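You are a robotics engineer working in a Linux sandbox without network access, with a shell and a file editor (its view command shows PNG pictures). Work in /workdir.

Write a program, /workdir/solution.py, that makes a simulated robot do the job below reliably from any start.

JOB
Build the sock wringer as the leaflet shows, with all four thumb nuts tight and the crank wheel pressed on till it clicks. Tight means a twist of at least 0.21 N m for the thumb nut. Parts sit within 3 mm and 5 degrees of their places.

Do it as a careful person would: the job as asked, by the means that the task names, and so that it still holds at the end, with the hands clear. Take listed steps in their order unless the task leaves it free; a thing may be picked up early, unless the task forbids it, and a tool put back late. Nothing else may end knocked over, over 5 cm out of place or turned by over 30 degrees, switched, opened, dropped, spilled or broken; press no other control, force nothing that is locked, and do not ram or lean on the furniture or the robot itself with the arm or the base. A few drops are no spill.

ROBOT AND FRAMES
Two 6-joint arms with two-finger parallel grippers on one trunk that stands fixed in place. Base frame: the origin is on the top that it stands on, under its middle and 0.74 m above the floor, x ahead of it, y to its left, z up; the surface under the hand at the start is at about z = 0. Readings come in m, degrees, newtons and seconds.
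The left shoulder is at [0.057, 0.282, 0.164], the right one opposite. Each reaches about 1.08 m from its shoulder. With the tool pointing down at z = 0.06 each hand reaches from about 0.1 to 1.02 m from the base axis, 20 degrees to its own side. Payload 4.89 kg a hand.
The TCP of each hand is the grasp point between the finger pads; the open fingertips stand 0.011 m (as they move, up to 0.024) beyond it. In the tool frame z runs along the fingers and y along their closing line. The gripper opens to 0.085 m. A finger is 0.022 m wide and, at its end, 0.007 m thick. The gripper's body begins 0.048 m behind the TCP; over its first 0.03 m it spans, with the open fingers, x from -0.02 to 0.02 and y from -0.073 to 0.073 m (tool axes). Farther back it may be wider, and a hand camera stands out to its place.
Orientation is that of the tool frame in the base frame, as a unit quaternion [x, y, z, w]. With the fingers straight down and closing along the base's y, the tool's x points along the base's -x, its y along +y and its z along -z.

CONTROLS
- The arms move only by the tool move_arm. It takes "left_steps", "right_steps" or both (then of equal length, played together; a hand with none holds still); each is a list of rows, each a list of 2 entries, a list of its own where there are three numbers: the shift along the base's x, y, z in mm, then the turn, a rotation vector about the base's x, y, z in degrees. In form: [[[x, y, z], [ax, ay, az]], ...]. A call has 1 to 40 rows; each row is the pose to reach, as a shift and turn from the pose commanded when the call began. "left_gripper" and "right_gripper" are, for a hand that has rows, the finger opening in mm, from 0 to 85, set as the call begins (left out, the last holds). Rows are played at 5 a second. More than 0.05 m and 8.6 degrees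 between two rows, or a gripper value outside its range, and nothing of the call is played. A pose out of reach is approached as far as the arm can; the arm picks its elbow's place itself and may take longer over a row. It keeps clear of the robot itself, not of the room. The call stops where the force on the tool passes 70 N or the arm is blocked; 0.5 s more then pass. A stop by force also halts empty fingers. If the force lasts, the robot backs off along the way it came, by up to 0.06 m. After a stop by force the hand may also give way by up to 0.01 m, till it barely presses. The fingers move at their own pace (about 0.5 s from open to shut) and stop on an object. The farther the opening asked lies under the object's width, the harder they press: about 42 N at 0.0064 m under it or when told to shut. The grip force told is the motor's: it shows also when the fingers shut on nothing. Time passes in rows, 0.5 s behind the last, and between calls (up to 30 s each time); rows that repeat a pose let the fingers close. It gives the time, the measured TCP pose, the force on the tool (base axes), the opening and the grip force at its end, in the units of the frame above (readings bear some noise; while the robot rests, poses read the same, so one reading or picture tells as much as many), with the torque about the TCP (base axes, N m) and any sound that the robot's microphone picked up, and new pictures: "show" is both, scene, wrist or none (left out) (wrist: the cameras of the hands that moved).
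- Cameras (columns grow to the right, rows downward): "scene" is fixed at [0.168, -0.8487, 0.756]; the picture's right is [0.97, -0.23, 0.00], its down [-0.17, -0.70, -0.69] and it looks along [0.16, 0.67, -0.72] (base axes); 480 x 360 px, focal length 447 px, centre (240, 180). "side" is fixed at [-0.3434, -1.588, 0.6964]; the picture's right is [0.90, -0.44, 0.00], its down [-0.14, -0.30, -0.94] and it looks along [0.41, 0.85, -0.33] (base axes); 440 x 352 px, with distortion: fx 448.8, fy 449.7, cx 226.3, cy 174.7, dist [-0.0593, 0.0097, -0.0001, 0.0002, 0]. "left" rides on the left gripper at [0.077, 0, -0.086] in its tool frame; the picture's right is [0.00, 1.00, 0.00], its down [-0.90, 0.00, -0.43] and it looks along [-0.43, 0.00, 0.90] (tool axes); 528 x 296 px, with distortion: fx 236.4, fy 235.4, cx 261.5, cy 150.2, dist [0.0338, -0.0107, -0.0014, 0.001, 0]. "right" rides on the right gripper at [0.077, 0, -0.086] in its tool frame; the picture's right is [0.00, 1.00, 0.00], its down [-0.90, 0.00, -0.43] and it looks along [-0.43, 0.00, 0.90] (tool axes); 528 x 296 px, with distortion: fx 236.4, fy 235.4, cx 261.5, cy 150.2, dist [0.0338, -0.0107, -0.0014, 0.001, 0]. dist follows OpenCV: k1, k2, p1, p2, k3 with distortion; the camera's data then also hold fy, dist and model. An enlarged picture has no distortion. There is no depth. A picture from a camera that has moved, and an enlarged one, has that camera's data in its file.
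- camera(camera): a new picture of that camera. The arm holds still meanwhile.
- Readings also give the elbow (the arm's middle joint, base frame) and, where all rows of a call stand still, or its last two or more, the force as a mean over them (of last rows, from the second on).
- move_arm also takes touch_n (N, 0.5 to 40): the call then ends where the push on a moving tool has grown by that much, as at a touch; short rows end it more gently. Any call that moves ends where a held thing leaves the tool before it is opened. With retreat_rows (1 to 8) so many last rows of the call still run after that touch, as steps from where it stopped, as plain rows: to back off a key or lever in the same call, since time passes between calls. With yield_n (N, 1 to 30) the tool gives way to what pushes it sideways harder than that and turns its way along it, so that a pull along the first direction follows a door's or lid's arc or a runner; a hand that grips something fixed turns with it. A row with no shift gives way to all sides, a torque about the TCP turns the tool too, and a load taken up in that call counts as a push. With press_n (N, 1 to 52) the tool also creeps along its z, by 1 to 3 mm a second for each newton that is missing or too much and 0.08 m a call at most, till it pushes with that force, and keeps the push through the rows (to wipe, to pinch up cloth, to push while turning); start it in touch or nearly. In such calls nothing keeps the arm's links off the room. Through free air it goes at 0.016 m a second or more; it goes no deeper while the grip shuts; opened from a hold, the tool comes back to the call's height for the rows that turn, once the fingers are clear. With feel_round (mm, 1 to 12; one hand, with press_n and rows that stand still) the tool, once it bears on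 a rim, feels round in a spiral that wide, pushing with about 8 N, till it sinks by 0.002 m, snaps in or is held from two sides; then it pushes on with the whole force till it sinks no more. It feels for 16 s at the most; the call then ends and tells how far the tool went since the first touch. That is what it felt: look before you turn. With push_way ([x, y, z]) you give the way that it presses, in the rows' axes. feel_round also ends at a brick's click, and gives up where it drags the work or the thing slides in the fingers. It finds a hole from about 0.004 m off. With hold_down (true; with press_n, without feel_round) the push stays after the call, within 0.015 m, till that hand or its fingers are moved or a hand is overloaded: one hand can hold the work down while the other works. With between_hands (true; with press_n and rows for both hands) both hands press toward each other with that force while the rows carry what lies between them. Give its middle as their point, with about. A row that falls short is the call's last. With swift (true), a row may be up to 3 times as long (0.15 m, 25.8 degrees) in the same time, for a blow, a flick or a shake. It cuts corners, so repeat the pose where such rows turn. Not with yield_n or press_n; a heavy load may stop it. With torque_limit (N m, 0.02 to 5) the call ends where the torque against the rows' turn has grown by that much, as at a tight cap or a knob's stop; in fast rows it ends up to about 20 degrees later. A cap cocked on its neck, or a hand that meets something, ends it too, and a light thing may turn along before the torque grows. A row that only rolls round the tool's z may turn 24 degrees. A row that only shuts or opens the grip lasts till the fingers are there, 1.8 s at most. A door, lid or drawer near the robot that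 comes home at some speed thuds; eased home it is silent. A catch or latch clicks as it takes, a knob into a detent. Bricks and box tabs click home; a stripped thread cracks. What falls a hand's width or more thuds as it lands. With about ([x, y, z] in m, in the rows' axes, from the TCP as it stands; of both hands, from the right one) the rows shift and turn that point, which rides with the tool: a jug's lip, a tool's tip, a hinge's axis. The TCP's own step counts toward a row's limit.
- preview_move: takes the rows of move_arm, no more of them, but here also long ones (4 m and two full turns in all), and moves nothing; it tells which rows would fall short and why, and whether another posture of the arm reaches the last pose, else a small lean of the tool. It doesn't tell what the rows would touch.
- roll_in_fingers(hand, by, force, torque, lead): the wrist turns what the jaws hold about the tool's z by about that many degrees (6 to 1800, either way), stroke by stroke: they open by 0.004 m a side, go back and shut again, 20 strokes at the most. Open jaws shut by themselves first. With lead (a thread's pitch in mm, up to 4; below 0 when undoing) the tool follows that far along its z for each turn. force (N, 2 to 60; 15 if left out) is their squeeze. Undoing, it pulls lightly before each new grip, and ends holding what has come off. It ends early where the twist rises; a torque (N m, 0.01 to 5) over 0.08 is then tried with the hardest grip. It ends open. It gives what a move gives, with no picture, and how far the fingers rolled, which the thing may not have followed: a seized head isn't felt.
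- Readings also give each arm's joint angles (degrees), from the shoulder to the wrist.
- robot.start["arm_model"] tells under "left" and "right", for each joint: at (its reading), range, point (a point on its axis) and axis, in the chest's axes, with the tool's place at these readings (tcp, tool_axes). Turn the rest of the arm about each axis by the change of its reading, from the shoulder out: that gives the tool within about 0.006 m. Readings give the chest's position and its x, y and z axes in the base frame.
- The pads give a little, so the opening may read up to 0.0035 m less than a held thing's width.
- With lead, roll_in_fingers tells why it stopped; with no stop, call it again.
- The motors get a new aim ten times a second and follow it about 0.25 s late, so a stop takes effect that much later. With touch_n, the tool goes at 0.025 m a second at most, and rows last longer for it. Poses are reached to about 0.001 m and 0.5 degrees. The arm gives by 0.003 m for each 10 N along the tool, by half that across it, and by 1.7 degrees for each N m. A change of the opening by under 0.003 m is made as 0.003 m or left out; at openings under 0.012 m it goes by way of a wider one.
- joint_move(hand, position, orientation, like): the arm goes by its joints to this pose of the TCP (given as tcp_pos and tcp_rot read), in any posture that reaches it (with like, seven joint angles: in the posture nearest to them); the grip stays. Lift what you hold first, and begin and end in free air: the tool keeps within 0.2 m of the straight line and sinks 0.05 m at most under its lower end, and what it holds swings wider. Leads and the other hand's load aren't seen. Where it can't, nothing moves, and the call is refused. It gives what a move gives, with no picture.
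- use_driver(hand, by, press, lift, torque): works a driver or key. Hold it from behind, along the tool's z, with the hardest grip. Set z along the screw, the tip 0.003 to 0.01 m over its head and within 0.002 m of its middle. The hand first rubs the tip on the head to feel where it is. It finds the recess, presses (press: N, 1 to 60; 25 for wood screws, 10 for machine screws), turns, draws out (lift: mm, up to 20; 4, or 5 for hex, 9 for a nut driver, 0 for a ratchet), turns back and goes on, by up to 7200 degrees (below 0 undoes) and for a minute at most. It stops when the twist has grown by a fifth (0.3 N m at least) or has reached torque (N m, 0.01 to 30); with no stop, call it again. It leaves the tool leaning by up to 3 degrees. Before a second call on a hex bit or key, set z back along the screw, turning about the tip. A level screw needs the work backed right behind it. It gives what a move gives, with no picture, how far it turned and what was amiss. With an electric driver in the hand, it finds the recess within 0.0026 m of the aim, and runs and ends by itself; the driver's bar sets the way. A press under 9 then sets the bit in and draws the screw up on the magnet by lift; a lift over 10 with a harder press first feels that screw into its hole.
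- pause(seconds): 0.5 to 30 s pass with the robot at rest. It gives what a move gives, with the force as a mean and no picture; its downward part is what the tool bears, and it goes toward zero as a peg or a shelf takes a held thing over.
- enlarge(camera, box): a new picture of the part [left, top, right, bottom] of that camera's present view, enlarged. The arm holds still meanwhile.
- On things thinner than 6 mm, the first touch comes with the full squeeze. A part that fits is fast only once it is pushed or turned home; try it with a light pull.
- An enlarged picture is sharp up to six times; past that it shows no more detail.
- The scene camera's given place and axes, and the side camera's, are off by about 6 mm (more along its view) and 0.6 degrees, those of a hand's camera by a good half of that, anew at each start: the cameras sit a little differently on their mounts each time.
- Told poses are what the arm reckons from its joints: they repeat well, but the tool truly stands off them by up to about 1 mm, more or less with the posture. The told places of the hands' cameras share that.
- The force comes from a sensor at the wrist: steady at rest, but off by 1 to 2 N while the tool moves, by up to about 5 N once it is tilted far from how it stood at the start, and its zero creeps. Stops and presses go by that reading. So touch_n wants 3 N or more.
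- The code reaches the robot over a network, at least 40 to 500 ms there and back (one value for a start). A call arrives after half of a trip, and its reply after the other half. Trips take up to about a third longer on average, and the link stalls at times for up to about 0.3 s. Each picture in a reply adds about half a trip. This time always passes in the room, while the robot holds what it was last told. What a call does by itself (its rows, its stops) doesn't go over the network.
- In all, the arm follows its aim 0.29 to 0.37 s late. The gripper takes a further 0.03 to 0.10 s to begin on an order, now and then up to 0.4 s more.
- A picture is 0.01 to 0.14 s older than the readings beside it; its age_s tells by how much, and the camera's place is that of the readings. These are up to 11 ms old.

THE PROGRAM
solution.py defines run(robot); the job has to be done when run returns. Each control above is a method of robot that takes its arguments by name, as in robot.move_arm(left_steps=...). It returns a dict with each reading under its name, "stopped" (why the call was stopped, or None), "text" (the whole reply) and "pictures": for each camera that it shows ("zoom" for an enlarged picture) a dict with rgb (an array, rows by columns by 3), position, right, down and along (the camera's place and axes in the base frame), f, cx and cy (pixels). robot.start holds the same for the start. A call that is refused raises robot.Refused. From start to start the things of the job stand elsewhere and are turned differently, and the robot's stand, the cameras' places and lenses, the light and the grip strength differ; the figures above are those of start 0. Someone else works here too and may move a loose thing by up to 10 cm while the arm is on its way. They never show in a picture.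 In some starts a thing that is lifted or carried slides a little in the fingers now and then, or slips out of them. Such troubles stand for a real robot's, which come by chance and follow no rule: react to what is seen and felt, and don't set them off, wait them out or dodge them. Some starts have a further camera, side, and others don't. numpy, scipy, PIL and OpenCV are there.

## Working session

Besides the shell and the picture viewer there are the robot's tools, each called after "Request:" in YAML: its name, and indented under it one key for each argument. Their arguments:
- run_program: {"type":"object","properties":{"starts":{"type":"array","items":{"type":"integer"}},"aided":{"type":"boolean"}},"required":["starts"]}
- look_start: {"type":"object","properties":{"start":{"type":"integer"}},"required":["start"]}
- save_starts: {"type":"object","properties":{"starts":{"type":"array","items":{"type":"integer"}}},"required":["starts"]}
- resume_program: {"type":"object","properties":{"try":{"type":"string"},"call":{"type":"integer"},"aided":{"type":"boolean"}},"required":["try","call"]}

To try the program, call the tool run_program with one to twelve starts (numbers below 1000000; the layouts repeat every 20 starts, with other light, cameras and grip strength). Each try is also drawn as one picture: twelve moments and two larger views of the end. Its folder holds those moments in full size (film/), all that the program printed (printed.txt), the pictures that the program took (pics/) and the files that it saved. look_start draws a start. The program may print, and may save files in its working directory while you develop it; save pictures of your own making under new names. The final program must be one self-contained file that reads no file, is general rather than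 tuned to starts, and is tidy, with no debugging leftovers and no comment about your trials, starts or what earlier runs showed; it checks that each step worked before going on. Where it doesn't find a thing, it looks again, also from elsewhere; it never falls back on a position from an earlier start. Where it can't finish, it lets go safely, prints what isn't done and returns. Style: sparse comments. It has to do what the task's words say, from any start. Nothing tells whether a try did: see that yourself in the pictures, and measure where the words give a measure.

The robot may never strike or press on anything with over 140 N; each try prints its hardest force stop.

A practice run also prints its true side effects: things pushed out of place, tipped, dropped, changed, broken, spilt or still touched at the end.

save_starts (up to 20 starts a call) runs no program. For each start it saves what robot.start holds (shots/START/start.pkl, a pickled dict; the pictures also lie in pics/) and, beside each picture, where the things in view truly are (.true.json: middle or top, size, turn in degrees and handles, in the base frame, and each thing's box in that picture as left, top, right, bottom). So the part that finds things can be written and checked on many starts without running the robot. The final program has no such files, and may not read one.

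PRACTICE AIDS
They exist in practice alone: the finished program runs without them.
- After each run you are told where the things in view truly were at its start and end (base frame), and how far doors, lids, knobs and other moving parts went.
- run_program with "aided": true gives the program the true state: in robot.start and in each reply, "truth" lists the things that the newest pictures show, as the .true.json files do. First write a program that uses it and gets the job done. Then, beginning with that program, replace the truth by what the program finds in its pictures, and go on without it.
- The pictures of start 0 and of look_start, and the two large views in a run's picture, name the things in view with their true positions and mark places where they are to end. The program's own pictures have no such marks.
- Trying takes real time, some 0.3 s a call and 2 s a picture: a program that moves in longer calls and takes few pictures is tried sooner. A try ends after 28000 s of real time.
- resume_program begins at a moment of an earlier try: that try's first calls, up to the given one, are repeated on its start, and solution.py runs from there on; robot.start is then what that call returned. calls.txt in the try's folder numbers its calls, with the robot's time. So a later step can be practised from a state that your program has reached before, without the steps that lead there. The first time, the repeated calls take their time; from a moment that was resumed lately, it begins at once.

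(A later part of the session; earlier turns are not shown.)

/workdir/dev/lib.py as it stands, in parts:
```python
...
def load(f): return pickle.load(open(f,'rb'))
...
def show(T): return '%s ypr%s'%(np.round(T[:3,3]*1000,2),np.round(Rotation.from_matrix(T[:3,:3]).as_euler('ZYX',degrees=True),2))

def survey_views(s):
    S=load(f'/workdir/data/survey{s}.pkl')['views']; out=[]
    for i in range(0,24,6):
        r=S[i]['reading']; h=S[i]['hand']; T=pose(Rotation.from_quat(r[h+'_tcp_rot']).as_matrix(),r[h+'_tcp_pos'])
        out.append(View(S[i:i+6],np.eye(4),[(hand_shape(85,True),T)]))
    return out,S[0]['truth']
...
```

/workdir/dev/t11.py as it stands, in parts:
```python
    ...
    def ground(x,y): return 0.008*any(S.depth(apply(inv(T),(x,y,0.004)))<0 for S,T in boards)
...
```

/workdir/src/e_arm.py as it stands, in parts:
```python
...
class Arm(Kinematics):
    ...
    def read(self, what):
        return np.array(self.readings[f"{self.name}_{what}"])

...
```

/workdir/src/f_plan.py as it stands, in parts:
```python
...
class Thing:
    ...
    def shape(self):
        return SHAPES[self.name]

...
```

```bash
cd /workdir; cat src/e_arm.py src/f_plan.py
```

```text
# ---------------------------------------------------------------- the arms and hands

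UPPER_ARM, FOREARM, WRIST_LINK, WRIST_ASIDE, SHOULDER_ASIDE, TOOL_LENGTH = 0.425, 0.392, 0.1, 0.134, 0.138, 0.242
FLIP = np.diag([-1.0, 1.0, -1.0])


def fingertip(opening):
    """How far the fingertips stand beyond the TCP."""
    return (-32.85 + np.sqrt(57.15 ** 2 - (opening / MM / 2 - 5.2) ** 2)) * MM


@functools.cache
def hand_shape(opening_mm, bare=False):
    """The gripper in its tool frame; the bare one is only the fingers."""
    half, tip = opening_mm / 2, fingertip(opening_mm * MM) / MM
    spans = []
    for s in (-1, 1):
        spans += [(-11, 11, s * half, s * (half + 7), tip - 38, tip),
                  (-10, 10, s * half, s * (half + 13), tip - 40, tip - 4),
                  (-19, 19, s * half, s * (half + 18), tip - 60, tip - 35),
                  (-15, 15, s * (half + 10), s * max(half + 35, 50), tip - 72, tip - 41)]
    if not bare:
        spans += [(-20, 20, -63 - 0.3 * half, 63 + 0.3 * half, -101, -46), (-57, -30, -17, 17, -123, -79),
                  (62, 100, -16, 16, -118, -79), (36, 72, -7, 7, -129, -100)]
    shape = Shape(1)
    for span in np.reshape(spans, (-1, 3, 2)):
        shape.box(span.mean(1), np.ptp(span, axis=1), edges=False, skin=False)
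    if not bare:
        shape.drum(0, 0, -190, -99, 39, rims=(False, False), skin=False, sides=False)
    return shape.done(9 * MM)


class Kinematics:
    """One six-joint arm with its elbow up. Joint angles are in degrees, from the shoulder out."""

    def __init__(self, start, name):
        model = start["arm_model"][name]
        self.side = 1 if name == "left" else -1
        self.shoulder = np.array(start["chest position"]) + model["point"][0]
        self.limits = np.delete(np.array(model["range"], float), 2, axis=0) + (3, -3)

    def chain(self, q):
        """Forward and inward directions, elbow, forearm's end, wrist centre and tool pose."""
        swing = turn(EZ, -self.side * q[0])[:3, :3]
        ahead, inward = swing[:, 0], -self.side * swing[:, 1]
        a, b, pitch = np.radians([q[1], q[1] + q[2], q[1] + q[2] - q[3]])
        elbow = self.shoulder + UPPER_ARM * (np.sin(a) * ahead + np.cos(a) * EZ)
        end = elbow + FOREARM * (np.sin(b) * ahead + np.cos(b) * EZ)
        wrist = end + WRIST_LINK * (np.cos(pitch) * ahead - np.sin(pitch) * EZ) + WRIST_ASIDE * inward
        R = (swing @ rotation(pitch * EY) @ rotation(self.side * np.radians(q[4] - 90) * EX)
             @ rotation(self.side * np.radians(q[5]) * EZ) @ FLIP)
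        return inward, elbow, end, wrist, pose(R, wrist + TOOL_LENGTH * R[:, 2])

    def tool(self, q):
        return self.chain(q)[-1]

    def joints(self, T):
        """The joint angles for a tool pose, or None where it is out of reach."""
        wrist = T[:3, 3] - TOOL_LENGTH * T[:3, 2] - self.shoulder
        square = wrist[0] ** 2 + wrist[1] ** 2 - WRIST_ASIDE ** 2
        if square < 0.07 ** 2:
            return None
        swing = np.arctan2(wrist[1], wrist[0]) + self.side * np.arctan2(WRIST_ASIDE, np.sqrt(square))
        R = rotation(-swing * EZ) @ T[:3, :3] @ FLIP
        pitch, lean, roll = np.arctan2(R[0, 2], R[2, 2]), -np.arcsin(np.clip(R[1, 2], -1, 1)), np.arctan2(R[1, 0], R[1, 1])
        ahead, up = np.sqrt(square) - WRIST_LINK * np.cos(pitch), wrist[2] + WRIST_LINK * np.sin(pitch)
        cosine = (ahead ** 2 + up ** 2 - UPPER_ARM ** 2 - FOREARM ** 2) / (2 * UPPER_ARM * FOREARM)
        if abs(cosine) > 0.97 or abs(lean) > np.radians(68):
            return None
        bend = np.arccos(cosine)
        rise = np.arctan2(ahead, up) - np.arctan2(FOREARM * np.sin(bend), UPPER_ARM + FOREARM * cosine)
        q = np.degrees([-self.side * swing, rise, bend, rise + bend - pitch, np.pi / 2 + self.side * lean, self.side * roll])
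        return q if ((q > self.limits[:, 0]) & (q < self.limits[:, 1])).all() else None

    def links(self, q):
        """The arm as capsules (two ends and a radius), from the pedestal to the hand camera."""
        inward, elbow, end, wrist, T = self.chain(q)
        shoulder, aside = self.shoulder, SHOULDER_ASIDE * inward
        on_tool = apply(T, [(0, 0, -0.12), (0, -0.05, -0.07), (0, 0.05, -0.07), (0, 0, -0.03), (0, 0, 0),
                            (-0.035, 0, -0.1), (0.085, 0, -0.1)])
        capsules = [(shoulder * (1, 1, 0), shoulder, 0.075), (shoulder, shoulder + 1.15 * aside, 0.062),
                    (shoulder + aside, elbow + aside, 0.052), (elbow, elbow + 1.1 * aside, 0.058),
                    (elbow, end, 0.042), (end - 0.02 * inward, end + WRIST_ASIDE * inward, 0.042),
                    (end + WRIST_ASIDE * inward, wrist, 0.042), (wrist - 0.02 * T[:3, 2], on_tool[0], 0.042),
                    (on_tool[1], on_tool[2], 0.036), (on_tool[3], on_tool[4], 0.035), (on_tool[5], on_tool[6], 0.028)]
        return np.array([[*a, *b, r] for a, b, r in capsules])


def gaps(first, second):
    """The gaps between all capsules of one set and all of another."""
    a, u = first[:, None, :3], first[:, None, 3:6] - first[:, None, :3]
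    b, v = second[None, :, :3], second[None, :, 3:6] - second[None, :, :3]
    uu, vv, uv = (u * u).sum(-1), (v * v).sum(-1), (u * v).sum(-1)
    ud, vd = (u * (b - a)).sum(-1), (v * (b - a)).sum(-1)
    s = np.clip((ud * vv - vd * uv) / np.maximum(uu * vv - uv ** 2, 1e-12), 0, 1)
    t = np.clip((s * uv - vd) / vv, 0, 1)
    s = np.clip((t * uv + ud) / uu, 0, 1)
    return np.linalg.norm(a + s[..., None] * u - b - t[..., None] * v, axis=-1) - first[:, 6:] - second[:, 6]


POST = np.array([[-0.07, 0, 0.09, 0.06, 0, 0.09, 0.04], [0, 0, 0, 0, 0, 0.07, 0.055], [0, 0, 0.12, -0.17, 0, 0.8, 0.03]])
PARKS = [np.array([swing, -10, 95, 85, 90, 0.0]) for swing in (-40, -5, -75, -110)]


def clear_of_body(links):
    return gaps(links[2:], POST).min() > 0.022 and gaps(links[:3], links[5:]).min() > 0.03


def clear_of_arm(links, other):
    return gaps(links[2:], other).min() > 0.04 and gaps(links[1:2], other[2:]).min() > 0.04


class Blocked(Failure):
    """A move fell short or met something."""


class Arm(Kinematics):
    """Moves one arm and takes its pictures. Both arms share the newest readings."""

    def __init__(self, robot, name, readings):
        super().__init__(robot.start, name)
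        self.robot, self.name, self.readings = robot, name, readings
        picture = robot.start["pictures"][name]
        self.camera = inv(self.pose) @ camera_pose(picture)
        self.lens = picture["f"], np.array([picture["cx"], picture["cy"]]), np.array(picture["rgb"].shape[1::-1])
        self.mount = np.eye(4)
        self.held, self.hold, self.other = None, None, None

    def read(self, what):
        return np.array(self.readings[f"{self.name}_{what}"])

    @property
    def pose(self):
        return pose(Rotation.from_quat(self.read("tcp_rot")).as_matrix(), self.read("tcp_pos"))

    @property
    def angles(self):
        return np.delete(self.read("joint angles"), 2)

    @property
    def opening(self):
        return float(np.clip(self.read("opening"), 0, 0.085))

    def call(self, control, **arguments):
        reply = getattr(self.robot, control)(**arguments)
        self.readings.update(reply)
        return reply

    def rows(self, poses):
        now = self.pose
        return [[list((T[:3, 3] - now[:3, 3]) / MM), list(np.degrees(rotvec(T @ inv(now))))] for T in poses]

    def play(self, poses, opening=None, **options):
        """Plays the poses as rows. Tells whether a touch, or another stop that was asked for, ended them."""
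        if opening is not None:
            options[f"{self.name}_gripper"] = float(np.clip(opening / MM, 0, 85))
        while poses:
            now = self.pose
            count = next((i for i, T in enumerate(poses) if i == 40 or twist(T, now) > 150), len(poses))
            reply = self.call("move_arm", **{f"{self.name}_steps": self.rows(poses[:count])}, **options)
            poses = poses[count:]
            options.pop(f"{self.name}_gripper", None)
            if "out of reach" in reply["text"]:
                raise Blocked("a pose was out of reach")
            if reply["stopped"]:
                if not options:
                    raise Blocked(reply["stopped"])
                return True
        return False

    def follow(self, path, opening=None, speed=1.0):
        """Follows a finely spaced path, easing in and out."""
        path = [self.pose, *path]
        steps = [max(distance(A, B) / 0.045, twist(A, B) / 7.8, 1e-6) for A, B in zip(path, path[1:])]
        marks = np.r_[0, np.cumsum(steps)]
        count = int(np.ceil(marks[-1] / speed)) + 2
        paces = np.minimum(np.minimum(np.arange(1, count + 1), np.arange(count, 0, -1)) / 3, 1)
        places = np.interp(np.cumsum(paces) / paces.sum() * marks[-1], marks, np.arange(len(path)))
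        poses = [blend(path[int(p)], path[min(int(p) + 1, len(path) - 1)], p % 1) for p in places]
        self.play(poses + poses[-1:], opening)

    def go(self, T, opening=None, speed=1.0):
        self.follow([T], opening, speed)

    def align(self, T):
        """Goes to a pose close by and takes out what error is left."""
        for _ in range(3):
            if distance(self.pose, T) < 0.3 * MM and twist(self.pose, T) < 0.2:
                break
            self.go(T)

    def probe(self, T, force, step=2 * MM, **options):
        """Goes straight to a pose in short rows. Tells whether it touched something on the way."""
        now = self.pose
        count = int(distance(now, T) / step) + 1
        return self.play([blend(now, T, (i + 1) / count) for i in range(count)], touch_n=force, **options)

    def grip(self, opening):
        self.play([self.pose] * 3, opening)

    def look(self, points, density):
        """A view of the points with about that many pixels to the millimetre."""
        f, centre, size = self.lens
        local = apply(inv(self.pose @ self.camera @ self.mount), points)
        pixels = centre + f * local[:, :2] / np.maximum(local[:, 2:], 0.02)
        low, high = np.clip(pixels.min(0) - 5, 0, size - 20), np.clip(pixels.max(0) + 5, 20, size)
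        tile = size / np.clip(density / MM * np.median(local[:, 2]) / f, 1, 6)
        counts = np.maximum(np.ceil((high - low - 0.25 * tile) / (0.9 * tile)), 1)
        tile = size * np.clip(np.max((high - low) / (0.9 * counts + 0.1) / size), 1 / 6, 1)
        tiles = []
        for index in itertools.product(*[np.arange(n) - (n - 1) / 2 for n in counts]):
            corner = np.clip((low + high - tile) / 2 + 0.9 * tile * index, 0, size - tile)
            box = [int(round(v)) for v in (*corner, *(corner + tile))]
            tiles.append(self.robot.enlarge(camera=self.name, box=box)["pictures"]["zoom"])
        covers = [(hand_shape(round(self.opening / MM), True), self.pose)]
        return View(tiles, self.mount, covers)

# ---------------------------------------------------------------- planning

@dataclass(eq=False)
class Thing:
    name: str
    pose: np.ndarray
    seat: np.ndarray = None
    refused: list = field(default_factory=list)

    @property
    def shape(self):
        return SHAPES[self.name]

    @property
    def loose(self):
        return self.seat is None and self.name not in FIXTURES

    def corners(self, margin=0.0):
        box = itertools.product(*zip(self.shape.low - margin, self.shape.high + margin))
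        return apply(self.pose, list(box))


class Obstacles:
    """Gaps to the table and to the things on it."""

    def __init__(self, things):
        slabs = [t for t in things if t.name == "leaflet" or t.name in BOARDS]
        self.slabs = [(t.shape, inv(t.pose), 0.006 * (t.name == "leaflet")) for t in slabs]
        self.cloud = np.vstack([[(0, 0, -1)]] + [apply(t.pose, t.shape.cloud) for t in things if t not in slabs])
        self.tree = cKDTree(self.cloud)

    def gap(self, shape, T, limit=0.02):
        cloud = apply(T, shape.cloud)
        gap = min(limit, cloud[:, 2].min())
        for slab, back, margin in self.slabs:
            if margin or gap + BOARD * MM > cloud[:, 2].min():
                gap = min(gap, slab.depth(apply(back, cloud)).min() - margin)
        near = self.cloud[self.cloud[:, 2] > cloud[:, 2].min() - limit]
        near = apply(inv(T), near)
        near = near[((near > shape.low - limit) & (near < shape.high + limit)).all(1)]
        return min(gap, shape.depth(near).min()) if len(near) else gap

    def clear_of(self, links):
        """Whether the arm, from the elbow to the flange, keeps off everything."""
        links = links[3:8]
        t = np.linspace(0, 1, 7)[:, None, None]
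        points = links[:, :3] * (1 - t) + links[:, 3:6] * t
        gap = np.minimum(self.tree.query(points, distance_upper_bound=0.1)[0], points[..., 2])
        for slab, back, _ in self.slabs:
            gap = np.minimum(gap, slab.depth(apply(back, points)))
        return (gap - links[:, 6]).min() > 0.015


@dataclass(eq=False)
class Grasp:
    """The tool's pose in the part's frame. Only a firm grasp is used to fit the part."""
    pose: np.ndarray
    width: float
    cost: float
    firm: bool


def grasp_family(centre, closing, width, approach, tilts, depths, cost, firm=False):
    """Grasps whose fingertips reach past `centre` by one of the depths (mm), the first preferred."""
    for degrees, (rank, depth), flip in itertools.product(tilts, enumerate(depths), (1, -1)):
        z = turn(closing, degrees)[:3, :3] @ approach
        at = np.array(centre) * MM + z * (depth * MM - fingertip(width * MM))
        yield Grasp(frame(flip * closing, z, at), width * MM, cost + 0.25 * rank, firm)


@functools.cache
def grasps(name):
    around = range(0, 360, 15)
    radial = [turn(EZ, a)[:3, 1] for a in range(0, 180, 15)]
    if name == "block":
        families = [((0, 0, 18.5), EY, 18, -EZ, [0], (20, 13, 10), 0, True), ((0, 0, 0), EX, 80, -EZ, around, (6, 1), 1)]
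        families += [((x, 0, 0), closing, width, -np.cross(EX, closing), around, (6, 1), 0.6 + abs(x) / 50)
                     for x in (0, -22, 22) for closing, width in ((EY, 18), (EZ, 37))]
    elif name == "plate":
        families = [((0, 0, 0), EY, 18, -EZ, (0, 180), (3, 1), 0, True), ((0, 0, 0), EX, 80, -EZ, (0, 180), (3, 1), 0.2, True),
                    ((0, 0, 0), EX, 80, -EZ, around, (2, -2), 1), ((0, 0, 0), EZ, 10, EY, around, (5, 1), 1)]
        families += [((x, 0, 0), EY, 18, -EZ, around, (2.5, -1), 1) for x in (-25, 25)]
    elif name == "spring":
        families = [((0, 0, 0), closing, 18, -EZ, around, (5, 1), 0, True) for closing in radial]
        families += [((0, 0, 0), EZ, 16, EX, around, (5,), 1)]
    elif name == "nut":
        families = [((0, 0, 2.5), closing, 27.6, -EZ, around, (6, 2.5), 0, True) for closing in radial]
    elif name == "crank":
        families = [((0, 0, 0), closing, 54, -EZ, around, (8, 4), 0, True) for closing in radial]
    elif name == "tray":
        families = [((x, 0, 0), EY, 56, -EZ, (0, -15, 15), (3, 1), abs(x) / 40, True) for x in (0, -20, 20, -40, 40)]
    elif name == "bridge":
        families = [((x, 0, 17), EY, 16, -EZ, (0, -15, 15), (10, 7), abs(x) / 30, True) for x in (0, -20, 20)]
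    else:
        families = [((0, 0, z), EY, 36, EX, (0, 180), (9, 5), abs(z) / 30, True) for z in (0, -20, 20)]
    return [grasp for family in families for grasp in grasp_family(*family)]


def levelled(name, T):
    """The same pose, with a round part turned about its axis till its y is level."""
    if not KINDS[name].round:
        return T
    axis = T[:3, 2]
    return frame(np.cross(EZ, axis) if abs(axis[2]) < 0.998 else EY, axis, T[:3, 3])


@functools.cache
def likenesses(name):
    """The turns that leave a part looking the same."""
    spins = [turn(EZ, a) for a in (range(0, 360, 15) if KINDS[name].round else [0] if name == "crank" else (0, 180))]
    flips = (0, 180) if name in ("plate", "spring", "lower roller") else (0,)
    return [spin @ turn(EX, flip) for spin in spins for flip in flips]


@dataclass
class Target:
    """Where a part is put: it comes in along `way`, from `rise` metres before."""
    pose: np.ndarray
    way: np.ndarray
    rise: float
    final: bool = False
    cost: float = 0.0
    lean: float = 50.0


@dataclass
class Move:
    arm: Arm
    grasp: Grasp
    opening: float
    target: Target
    drop: float
    release: float
    cost: float


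HOVER = 0.1


def crowding(gap):
    return 0.3 * max(0.0, 4 - gap / MM) ** 1.5 if gap > 0.9 * MM else np.inf


def openings(width):
    return [(min(85, round(width / MM) + extra), cost) for extra, cost in ((12, 0), (6, 0.5))][:1 + (width < 0.075)]


def remembered(method):
    """Keeps a planner's results; poses count as equal when they are within rounding."""
    @functools.wraps(method)
    def lookup(self, *arguments):
        key = method.__name__, *[(a.round(5) + 0.0).tobytes() if isinstance(a, np.ndarray) else a for a in arguments]
        if key not in self.memory:
            self.memory[key] = method(self, *arguments)
        return self.memory[key]
    return lookup


class Planner:
    """Finds how one part gets to its targets, if need be by way of a free spot and a new grasp."""

    def __init__(self, arms, part, things):
        self.arms, self.part = arms, part
        self.obstacles = Obstacles([t for t in things if t is not part])
        self.memory = {}

    @remembered
    def reach(self, arm, T):
        """The cost of an arm's posture at a tool pose."""
        q = arm.joints(T)
        if q is None or any(a is arm and distance(T, U) < 0.02 and twist(T, U) < 12 for a, U in self.part.refused):
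            return np.inf
        links = arm.links(q)
        if not (clear_of_body(links) and self.obstacles.clear_of(links)
                and any(clear_of_arm(links, arm.other.links(park)) for park in PARKS)):
            return np.inf
        return 0.001 * abs(q[5]) + 0.02 * max(0, abs(q[5]) - 155) + 0.02 * max(0, q[2] - 140) + 0.01 * max(0, q[0] - 55)

    @remembered
    def sweep(self, T, opening, way, length):
        """The hand's least gap as it backs away from a pose against `way`."""
        gap = 1.0
        for back in np.linspace(0, length, int(length / 0.018) + 1 + (length > 0)):
            gap = min(gap, self.obstacles.gap(hand_shape(opening), moved(T, -back * way), 0.005))
            if gap < 0:
                break
        return gap

    @remembered
    def fits_part(self, grasp_pose, opening):
        return hand_shape(opening).depth(apply(inv(grasp_pose), self.part.shape.cloud)).min() > 1.2 * MM

    def picking(self, arm, T, grasp):
        """Cost and opening for taking the part at a tool pose."""
        cost = self.reach(arm, T)
        if cost < np.inf:
            cost += self.reach(arm, T @ shift(z=-HOVER)) + self.reach(arm, moved(T, 0.06 * EZ))
        best = np.inf, 0
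        if cost < np.inf:
            for opening, extra in openings(grasp.width):
                if extra + cost < best[0] and self.fits_part(grasp.pose, opening):
                    gap = self.sweep(T, opening, T[:3, 2], 0.05)
                    if gap > 0:
                        gap = min(gap, self.sweep(T, round(grasp.width / MM), -EZ, 0.03 * (tilt(T) > 5)))
                    best = min(best, (cost + extra + crowding(gap + MM * (gap > 0.9 * MM)), opening))
        return best[0], best[1] * MM

    def putting(self, arm, T, width, target):
        """Cost, height of letting go and opening for putting the part down at a tool pose."""
        best = np.inf, 0, 0
        for drop in (0, 0.004, 0.007, 0.01) if target.final and self.part.name == "plate" else (0,):
            U = moved(T, -drop * target.way)
            cost = 80 * drop + self.reach(arm, U)
            if cost < best[0]:
                cost += self.reach(arm, moved(T, -target.rise * target.way)) + self.reach(arm, U @ shift(z=-HOVER))
            if cost < best[0]:
                gap = self.sweep(U, round(width / MM), target.way, target.rise)
                for opening, extra in openings(width) if gap > 0 else ():
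                    least = min(gap, self.sweep(U, opening, U[:3, 2], 0.06))
                    best = min(best, (cost + 0.3 * extra + crowding(least + MM * (least > 0.9 * MM)), drop, opening))
        return best[0], best[1], best[2] * MM

    def transfer(self, start, targets, onward=None, held=None):
        """The cheapest move from a pose to one of the targets; `held` is an arm and grasp in use."""
        options = [held[1]] if held else [g for g in grasps(self.part.name) if tilt(start @ g.pose) < 56]
        if not options or not targets:
            return None
        heights = np.array([t.pose[2, :3] for t in targets]) @ np.array([g.pose[:3, 2] for g in options]).T
        leans = np.degrees(np.arccos(np.clip(-heights, -1, 1)))
        first = np.array([0 if held else tilt(start @ g.pose) for g in options])
        bounds = ((leans / 45) ** 2 + 0.01 * leans + (first / 45) ** 2 + 0.01 * first
                  + [g.cost for g in options] + np.array([[t.cost] for t in targets]))
        bounds[leans > np.array([[t.lean] for t in targets])] = np.inf
        bounds[np.outer([t.final for t in targets], [not g.firm for g in options])] = np.inf
        best = None
        for index in np.argsort(bounds, axis=None, kind="stable"):
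            i, j = np.unravel_index(index, bounds.shape)
            if bounds[i, j] >= (best.cost - 0.15 if best else np.inf):
                break
            target, grasp = targets[i], options[j]
            for arm in [held[0]] if held else self.arms:
                cost, opening = (0, 0) if held else self.picking(arm, start @ grasp.pose, grasp)
                cost += bounds[i, j] + 0.3 * (arm.side * start[1, 3] < -0.05)
                if cost < (best.cost if best else np.inf):
                    extra, drop, release = self.putting(arm, target.pose @ grasp.pose, grasp.width, target)
                    cost += extra + 0.001 * twist(start, target.pose)
                if cost < (best.cost if best else np.inf) and onward:
                    cost += onward(i)
                if cost < (best.cost if best else np.inf):
                    best = Move(arm, grasp, opening, target, drop, release, cost)
        return best

    def plan(self, start, goals, stagings, depth, held=None):
        """The first move of the cheapest way to a goal with `depth` stops between."""
        if depth == 0:
            return self.transfer(start, goals, held=held)

        def onward(i):
            key = "onward", i, depth
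            if key not in self.memory:
                move = self.plan(levelled(self.part.name, stagings[i].pose), goals, stagings, depth - 1)
                self.memory[key] = 0.3 * move.cost if move else np.inf
            return self.memory[key]
        return self.transfer(start, stagings, onward, held)


def route(arm, goal, obstacles, other):
    """Tool poses of a clear way to the joint angles `goal`, the other arm's links standing as given."""
    hand = hand_shape(round(arm.opening / MM) if arm.held else 85)

    def gap(T):
        return min(obstacles.gap(hand, T), obstacles.gap(arm.held.shape, T @ arm.hold) if arm.held else 1)

    def leg(a, b):
        path = []
        for t in np.linspace(0, 1, int(np.abs((b - a) / (3, 3, 3, 4, 4, 7)).max()) + 2)[1:]:
            q = a + t * (b - a)
            links, T = arm.links(q), arm.tool(q)
            near_start = np.abs(q - start).max() < 8
            if gap(T) < margin or not (near_start or clear_of_body(links) and clear_of_arm(links, other)
                                       and obstacles.clear_of(links)):
                return None
            path.append(T)
        return path

    def raised(q, height):
        T = arm.tool(q)
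        up = arm.joints(placed(T, (*T[:2, 3], max(T[2, 3], height))))
        return q if up is None else up

    start = arm.joints(arm.pose)
    start = arm.angles if start is None else start
    margin = min(0.017, 0.8 * gap(arm.tool(start)), 0.8 * gap(arm.tool(goal)))
    ways = [[]] + [[raised(start, z), raised(goal, z)] for z in (0.19, 0.24, 0.3, 0.38)]
    for z, swing in itertools.product((0, 0.25), (15, 40, -20)):
        over = np.array([swing, -5, 105, 100, 90, (start[5] + goal[5]) / 2])
        ways.append([raised(start, z), over, raised(goal, z)])
    for way in ways:
        stops, path = [start, *way, goal], []
        for a, b in zip(stops, stops[1:]):
            part = leg(a, b)
            if part is None:
                break
            path += part
        else:
            yield path
```

```bash
cd /workdir; cat dev/lib.py dev/t11.py dev/explore_lib.py; cat solution.py; ls runs/006_start0 runs/006_start0/pics | head -30
```

```text
import glob,pickle,os,sys,time
os.environ.setdefault('OMP_NUM_THREADS','1');os.environ.setdefault('OPENBLAS_NUM_THREADS','1')
for _f in sorted(glob.glob('/workdir/src/*.py')): exec(compile(open(_f).read(),_f,'exec'))
from PIL import Image
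np.set_printoptions(precision=4,suppress=True,linewidth=160)
def load(f): return pickle.load(open(f,'rb'))
def draw(view,items,scale=2,others=(),crop=None,gamma=0.8):
    im=cv2.resize(view.rgb,None,fx=scale,fy=scale,interpolation=cv2.INTER_CUBIC)
    im=(255*(im/255.)**gamma).astype('u1')
    for it in items:
        shape,T=it[:2]; col=it[2] if len(it)>2 else (0,255,255)
        _,px,n,w=view.outline(shape,T,[o for o in others if o[1] is not T])
        for p,nn in zip(px,n):
            q=(p+0.5)*scale-0.5; t=np.array([nn[1],-nn[0]])*1.5
            cv2.line(im,tuple(((q-t)*16).astype(int)),tuple(((q+t)*16).astype(int)),col,1,cv2.LINE_AA,4)
    return im
def sheet(ims,out,cols=2,labels=None):
    w=max(i.shape[1] for i in ims);h=max(i.shape[0] for i in ims)
    W=np.zeros((h*((len(ims)+cols-1)//cols),w*cols,3),'u1')
    for k,im in enumerate(ims):
        im=np.ascontiguousarray(im)
        if labels: cv2.putText(im,str(labels[k]),(3,14),0,0.5,(255,255,0),1,cv2.LINE_AA)
        W[(k//cols)*h:(k//cols)*h+im.shape[0],(k%cols)*w:(k%cols)*w+im.shape[1]]=im
    Image.fromarray(W).save(out)
def show(T): return '%s ypr%s'%(np.round(T[:3,3]*1000,2),np.round(Rotation.from_matrix(T[:3,:3]).as_euler('ZYX',degrees=True),2))

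def survey_views(s):
    S=load(f'/workdir/data/survey{s}.pkl')['views']; out=[]
    for i in range(0,24,6):
        r=S[i]['reading']; h=S[i]['hand']; T=pose(Rotation.from_quat(r[h+'_tcp_rot']).as_matrix(),r[h+'_tcp_pos'])
        out.append(View(S[i:i+6],np.eye(4),[(hand_shape(85,True),T)]))
    return out,S[0]['truth']
NAMES={'wringer base':'base','bearing block':'block','rubber spring':'spring','keeper plate':'plate','lower roller':'lower roller','drive roller':'drive roller','top bridge':'bridge','drip tray':'tray','thumb nut':'nut','crank wheel':'crank','roller board':'roller board'}
exec(open('/workdir/dev/lib.py').read())
for s in map(int,sys.argv[1:]):
    vs,truth=survey_views(s); others=[]; boards=[]; items=[]; t0=time.time()
    def ground(x,y): return 0.008*any(S.depth(apply(inv(T),(x,y,0.004)))<0 for S,T in boards)
    line=[]
    for name,kind in KINDS.items():
        t=time.time()
        reg=np.array([(0.0,-0.62),(0.58,0.48)]) if name!='leaflet' else np.array([(0.5,-0.3),(0.7,0.2)])
        if 'board' in name: reg=np.array([(0.25,-0.55),(0.45,-0.2)]) if name[0]=='r' else np.array([(0.25,0.05),(0.45,0.4)])
        F=detect(name,vs,reg,ground,others,kind.count+1)
        tr=[t for t in truth if NAMES[t['name']]==name]
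        txt=name+' %.0fs:'%(time.time()-t)
        for i,f in enumerate(F):
            e=min([np.linalg.norm(np.array(t['centre'])[:2]-f.pose[:2,3]) for t in tr]+[9])*1000
            txt+=' %s%.2f/%.2f%s'%('|' if i==kind.count else '',f.support,f.colour,'(%.0f)'%e if tr and i<kind.count and e>7 and name!='nut' else '')
        line.append(txt)
        for f in F[:kind.count]:
            others.append((kind.shape,f.pose)); items.append((kind.shape,f.pose))
            if 'board' in name: boards.append(others[-1])
    print(s,'; '.join(line),flush=True)
    sheet([cv2.resize(draw(v,items,1,others),None,fx=.75,fy=.75,interpolation=cv2.INTER_AREA) for v in (vs[0],vs[1],vs[2])],f'pics/d{s}.png',1)
import numpy as np, pickle, os, sys, time
from scipy.spatial.transform import Rotation as Rot
from PIL import Image

DOWN = Rot.from_quat([0,1,0,0])
CAMP=np.array([0.077,0,-0.086]); CAMA=np.array([-0.43,0,0.903])
def rz(a): return Rot.from_euler('z',a,degrees=True)
def ry(a): return Rot.from_euler('y',a,degrees=True)
def rx(a): return Rot.from_euler('x',a,degrees=True)
class X:
    def __init__(s,robot):
        s.robot=robot; st=robot.start
        s.cmd = {h:(np.array(st[h+'_tcp_pos']), Rot.from_quat(st[h+'_tcp_rot'])) for h in ('left','right')}
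        s.last=st; s.n=0
    def go(s,h,p,R,**k):
        p0,R0 = s.cmd[h]
        d = np.array(p)-p0; rv=(R*R0.inv()).as_rotvec(degrees=True)
        n=int(max(1,np.ceil(np.linalg.norm(d)/0.04),np.ceil(np.linalg.norm(rv)/8)))
        rows=[[list(d*1000*(i+1)/n),list(rv*(i+1)/n)] for i in range(n)]
        r=s.robot.move_arm(**{h+'_steps':rows},**k)
        if r['stopped']: print('stopped',r['stopped'])
        s.cmd[h]=(np.array(p),R); s.last=r
        e=np.linalg.norm(np.array(r[h+'_tcp_pos'])-p)
        if e>0.002: print('off',e,r['text'])
        return r
    def view(s,h,target,dist,yaw=0,lean=0):
        # lean: camera axis from vertical
        R=rz(yaw)*ry(25.46-lean)*DOWN
        c=np.array(target)-dist*R.apply(CAMA)
        return s.go(h,c-R.apply(CAMP),R)
    def zoomat(s,h,name,P,width):
        r=s.last; R=Rot.from_quat(r[h+'_tcp_rot']); c=np.array(r[h+'_tcp_pos'])+R.apply(CAMP)
        d=R.inv().apply(np.array(P)-c)
        z=d@CAMA; u=261.5+236.4*d[1]/z; v=150.2+236.4*(d@np.array([-0.903,0,-0.43]))/z
        w=max(88,width/z*236.4); hh=w*296/528
        box=[max(0,u-w/2),max(0,v-hh/2),min(528,u+w/2),min(296,v+hh/2)]
        r=s.robot.enlarge(camera=h,box=[int(b) for b in box])
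        z=r['pictures']['zoom']; z['truth']=r.get('truth'); z['tcp']=(s.last[h+'_tcp_pos'],s.last[h+'_tcp_rot'])
        pickle.dump(z,open(name+'.pkl','wb'))
        return z
exec(open('/workdir/dev/lib.py').read())
import re
def run(robot):
    st=robot.start; rng=np.random.default_rng(int(st['left_tcp_pos'][0]*1e4)); out=[]
    K={n:Kinematics(st,n) for n in ('left','right')}
    Q={n:np.delete(st[n+'_joint angles'],2) for n in K}
    for n in K: print(n,show(K[n].tool(Q[n])),st[n+'_tcp_pos'],K[n].joints(K[n].tool(Q[n]))-Q[n])
    for it in range(220):
        n=('left','right')[it%2]; k=K[n]; T0=k.tool(Q[n])
        while True:
            p=[rng.uniform(-.05,.4),k.side*rng.uniform(-.35,.65),rng.uniform(0.03,.3)]
            T=shift(*p)@turn([*rng.normal(size=2),0],rng.uniform(0,50))@turn(EZ,rng.uniform(-180,180))@DOWN
            q=k.joints(T)
            if q is not None: break
        ts=np.r_[np.linspace(0,.5,9)[1:],np.linspace(.5,1,32)[1:]]
        qs=[Q[n]+t*(q-Q[n]) for t in ts]
        rows=[[list((k.tool(x)[:3,3]-T0[:3,3])*1000),list(np.degrees(rotvec(k.tool(x)@inv(T0))))] for x in qs]
        try: r=robot.preview_move(**{n+'_steps':rows})
        except robot.Refused as e: print(e); continue
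        out.append((n,qs,Q,{a:b for a,b in r.items() if 'short' in a or a=='text'}))
    pickle.dump((out,{a:b for a,b in st.items() if a!='pictures'}),open('prev.pkl','wb'))
runs/006_start0:
calls.txt
film
film.png
pics
printed.txt
solution.py
survey.pkl

runs/006_start0/pics:
000_left.json
000_left.png
000_right.json
000_right.png
000_scene.json
000_scene.png
000_side.json
000_side.png
007_zoom.json
007_zoom.png
008_zoom.json
008_zoom.png
009_zoom.json
009_zoom.png
010_zoom.json
010_zoom.png
011_zoom.json
011_zoom.png
012_zoom.json
012_zoom.png
```

View /workdir/start0/pics/000_scene.png

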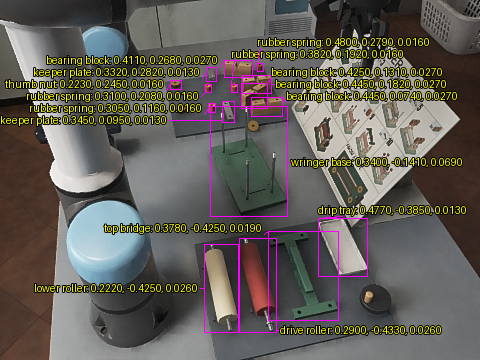

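```bash
cd /workdir; cat runs/006_start0/solution.py; cat runs/006_start0/calls.txt | head -20 | cut -c1-200; python3 - <<'E'
exec(open('/workdir/dev/lib.py').read())
vs,tr=survey_views(0)
for v in vs: print(show(v.pose), v.rgb.shape, v.f, v.ground(np.array([[0,0],[v.rgb.shape[1],0],[0,v.rgb.shape[0]],v.rgb.shape[1::-1]]),0)[:,:2].round(2).tolist())
for s in range(20):
    st=load(f'shots/{s}/start.pkl'); print(s,st['left_tcp_pos'],st['right_tcp_pos'],st['chest position'])
print([k for k in st])
E
```

```text
import numpy as np, pickle, os, sys, time
from scipy.spatial.transform import Rotation as Rot
from PIL import Image

DOWN = Rot.from_quat([0,1,0,0])
CAMP=np.array([0.077,0,-0.086]); CAMA=np.array([-0.43,0,0.903])
def rz(a): return Rot.from_euler('z',a,degrees=True)
def ry(a): return Rot.from_euler('y',a,degrees=True)
def rx(a): return Rot.from_euler('x',a,degrees=True)
class X:
    def __init__(s,robot):
        s.robot=robot; st=robot.start
        s.cmd = {h:(np.array(st[h+'_tcp_pos']), Rot.from_quat(st[h+'_tcp_rot'])) for h in ('left','right')}
        s.last=st; s.n=0
    def go(s,h,p,R,**k):
        p0,R0 = s.cmd[h]
        d = np.array(p)-p0; rv=(R*R0.inv()).as_rotvec(degrees=True)
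        n=int(max(1,np.ceil(np.linalg.norm(d)/0.04),np.ceil(np.linalg.norm(rv)/8)))
        rows=[[list(d*1000*(i+1)/n),list(rv*(i+1)/n)] for i in range(n)]
        r=s.robot.move_arm(**{h+'_steps':rows},**k)
        if r['stopped']: print('stopped',r['stopped'])
        s.cmd[h]=(np.array(p),R); s.last=r
        e=np.linalg.norm(np.array(r[h+'_tcp_pos'])-p)
        if e>0.002: print('off',e,r['text'])
        return r
    def view(s,h,target,dist,yaw=0,lean=0):
        # lean: camera axis from vertical
        R=rz(yaw)*ry(25.46-lean)*DOWN
        c=np.array(target)-dist*R.apply(CAMA)
        return s.go(h,c-R.apply(CAMP),R)
    def zoomat(s,h,name,P,width):
        r=s.last; R=Rot.from_quat(r[h+'_tcp_rot']); c=np.array(r[h+'_tcp_pos'])+R.apply(CAMP)
        d=R.inv().apply(np.array(P)-c)
        z=d@CAMA; u=261.5+236.4*d[1]/z; v=150.2+236.4*(d@np.array([-0.903,0,-0.43]))/z
        w=max(88,width/z*236.4); hh=w*296/528
        box=[max(0,u-w/2),max(0,v-hh/2),min(528,u+w/2),min(296,v+hh/2)]
        r=s.robot.enlarge(camera=h,box=[int(b) for b in box])
        z=r['pictures']['zoom']; z['truth']=r.get('truth'); z['tcp']=(s.last[h+'_tcp_pos'],s.last[h+'_tcp_rot'])
        pickle.dump(z,open(name+'.pkl','wb'))
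        return z
def run(robot):
    x=X(robot); t0=time.time()
    out=[]
    def survey(h,c,yaw=0):
        R=rz(yaw)*ry(12)*DOWN
        x.go(h,np.array(c)-R.apply(CAMP),R)
        r=x.go(h,np.array(c)-R.apply(CAMP),R)
        for j in range(2):
            for i in range(3):
                q=robot.enlarge(camera=h,box=[176*i,99*j,176*i+176,99*j+99])
                z=q['pictures']['zoom']; z['truth']=q.get('truth'); z['hand']=h; z['reading']={k:v for k,v in r.items() if k not in('pictures','truth','text')}
                out.append(z)
    for h in ('left','right'):
        p,R=x.cmd[h]; x.go(h,[p[0],p[1],max(p[2],0.36)],R)
    x.go('right',[0.4,-0.55,0.36],DOWN)
    survey('left',[0.42,0.22,0.45])
    survey('left',[0.19,0.17,0.45])
    x.go('left',[0.35,0.3,0.36],DOWN)
    x.go('left',[0.40,0.6,0.36],DOWN)
    survey('right',[0.42,-0.40,0.45])
    survey('right',[0.33,-0.10,0.45])
    pickle.dump(dict(views=out,start={k:v for k,v in robot.start.items()}),open('survey.pkl','wb'))
    print('real',time.time()-t0)
1 1.2 s move_arm
2 2.3 s move_arm
3 5.3 s move_arm
4 6.8 s move_arm
5 7.9 s move_arm
6 8.2 s enlarge
7 8.7 s enlarge
8 9.1 s enlarge
9 9.6 s enlarge
10 10.0 s enlarge
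11 10.5 s enlarge
12 12.8 s move_arm
13 13.9 s move_arm
14 14.2 s enlarge
15 14.6 s enlarge
16 15.1 s enlarge
17 15.5 s enlarge
18 16.0 s enlarge
19 16.4 s enlarge
20 18.5 s move_arm
[419.5 220.4 451. ] ypr[ 90.06  -0.14 166.6 ] (585, 1555, 3) 705.5 [[0.27, -0.22], [0.27, 0.67], [0.63, -0.31], [0.63, 0.76]]
[190.  170.3 450.7] ypr[ 90.05  -0.13 166.62] (585, 1555, 3) 705.5 [[0.04, -0.27], [0.04, 0.62], [0.4, -0.36], [0.4, 0.71]]
[ 420.  -400.1  449.2] ypr[ 90.09   0.21 166.51] (585, 1555, 3) 705.5 [[0.27, -0.84], [0.27, 0.04], [0.63, -0.93], [0.63, 0.14]]
[ 330.1 -100.2  450. ] ypr[ 90.07   0.21 166.51] (585, 1555, 3) 705.5 [[0.18, -0.54], [0.18, 0.34], [0.54, -0.64], [0.54, 0.44]]
0 [0.5753, 0.2738, 0.3021] [0.5268, -0.1924, 0.3226] [0.0002, 0.0, 0.1638]
1 [0.6837, 0.2521, 0.2536] [0.6462, -0.3603, 0.3267] [-0.0002, -0.0002, 0.164]
2 [0.6196, 0.4108, 0.3473] [0.5441, -0.1363, 0.307] [-0.0, -0.0, 0.1639]
3 [0.6121, 0.2168, 0.2622] [0.5266, -0.1927, 0.3009] [0.0, -0.0001, 0.1641]
4 [0.5689, 0.3683, 0.2604] [0.5409, -0.1465, 0.3079] [0.0001, 0.0001, 0.1639]
5 [0.6316, 0.2973, 0.3317] [0.6382, -0.2865, 0.3112] [-0.0001, 0.0001, 0.1639]
6 [0.6337, 0.3643, 0.341] [0.5667, -0.2114, 0.2797] [0.0, -0.0001, 0.164]
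7 [0.5451, 0.1304, 0.3102] [0.5156, -0.3686, 0.3088] [-0.0002, 0.0002, 0.1641]
8 [0.5252, 0.1977, 0.288] [0.5781, -0.197, 0.2881] [-0.0001, 0.0, 0.164]
9 [0.5641, 0.4223, 0.3343] [0.5511, -0.1087, 0.247] [-0.0, 0.0, 0.1639]
10 [0.6456, 0.216, 0.2704] [0.5993, -0.4148, 0.247] [0.0, 0.0001, 0.1642]
11 [0.6275, 0.1775, 0.2688] [0.5085, -0.2375, 0.2683] [0.0001, 0.0, 0.164]
12 [0.5589, 0.5387, 0.2986] [0.3879, 0.0137, 0.3318] [0.0001, 0.0, 0.1641]
13 [0.5381, 0.1599, 0.2508] [0.6053, -0.2498, 0.264] [-0.0, 0.0002, 0.1638]
14 [0.5379, 0.5242, 0.343] [0.5611, -0.0212, 0.252] [0.0001, -0.0001, 0.1641]
15 [0.5581, 0.2959, 0.2851] [0.519, -0.212, 0.3102] [-0.0, 0.0001, 0.164]
16 [0.5268, 0.1927, 0.2568] [0.4867, -0.2796, 0.3467] [0.0001, 0.0002, 0.1639]
17 [0.6297, 0.3286, 0.2587] [0.5018, -0.2511, 0.2504] [-0.0001, -0.0, 0.1641]
18 [0.6421, 0.236, 0.2654] [0.5367, -0.1636, 0.2992] [0.0002, -0.0001, 0.164]
19 [0.5664, 0.3908, 0.2694] [0.538, -0.1585, 0.2859] [-0.0001, -0.0001, 0.164]
['stopped', 'text', 'time_s', 'left_tcp_pos', 'left_tcp_rot', 'left_wrist_force', 'left_wrist_torque', 'left_opening', 'left_grasp_force', 'left_joint angles', 'left_elbow', 'right_tcp_pos', 'right_tcp_rot', 'right_wrist_force', 'right_wrist_torque', 'right_opening', 'right_grasp_force', 'right_joint angles', 'right_elbow', 'chest position', 'chest axes', 'pictures', 'arm_model']
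```

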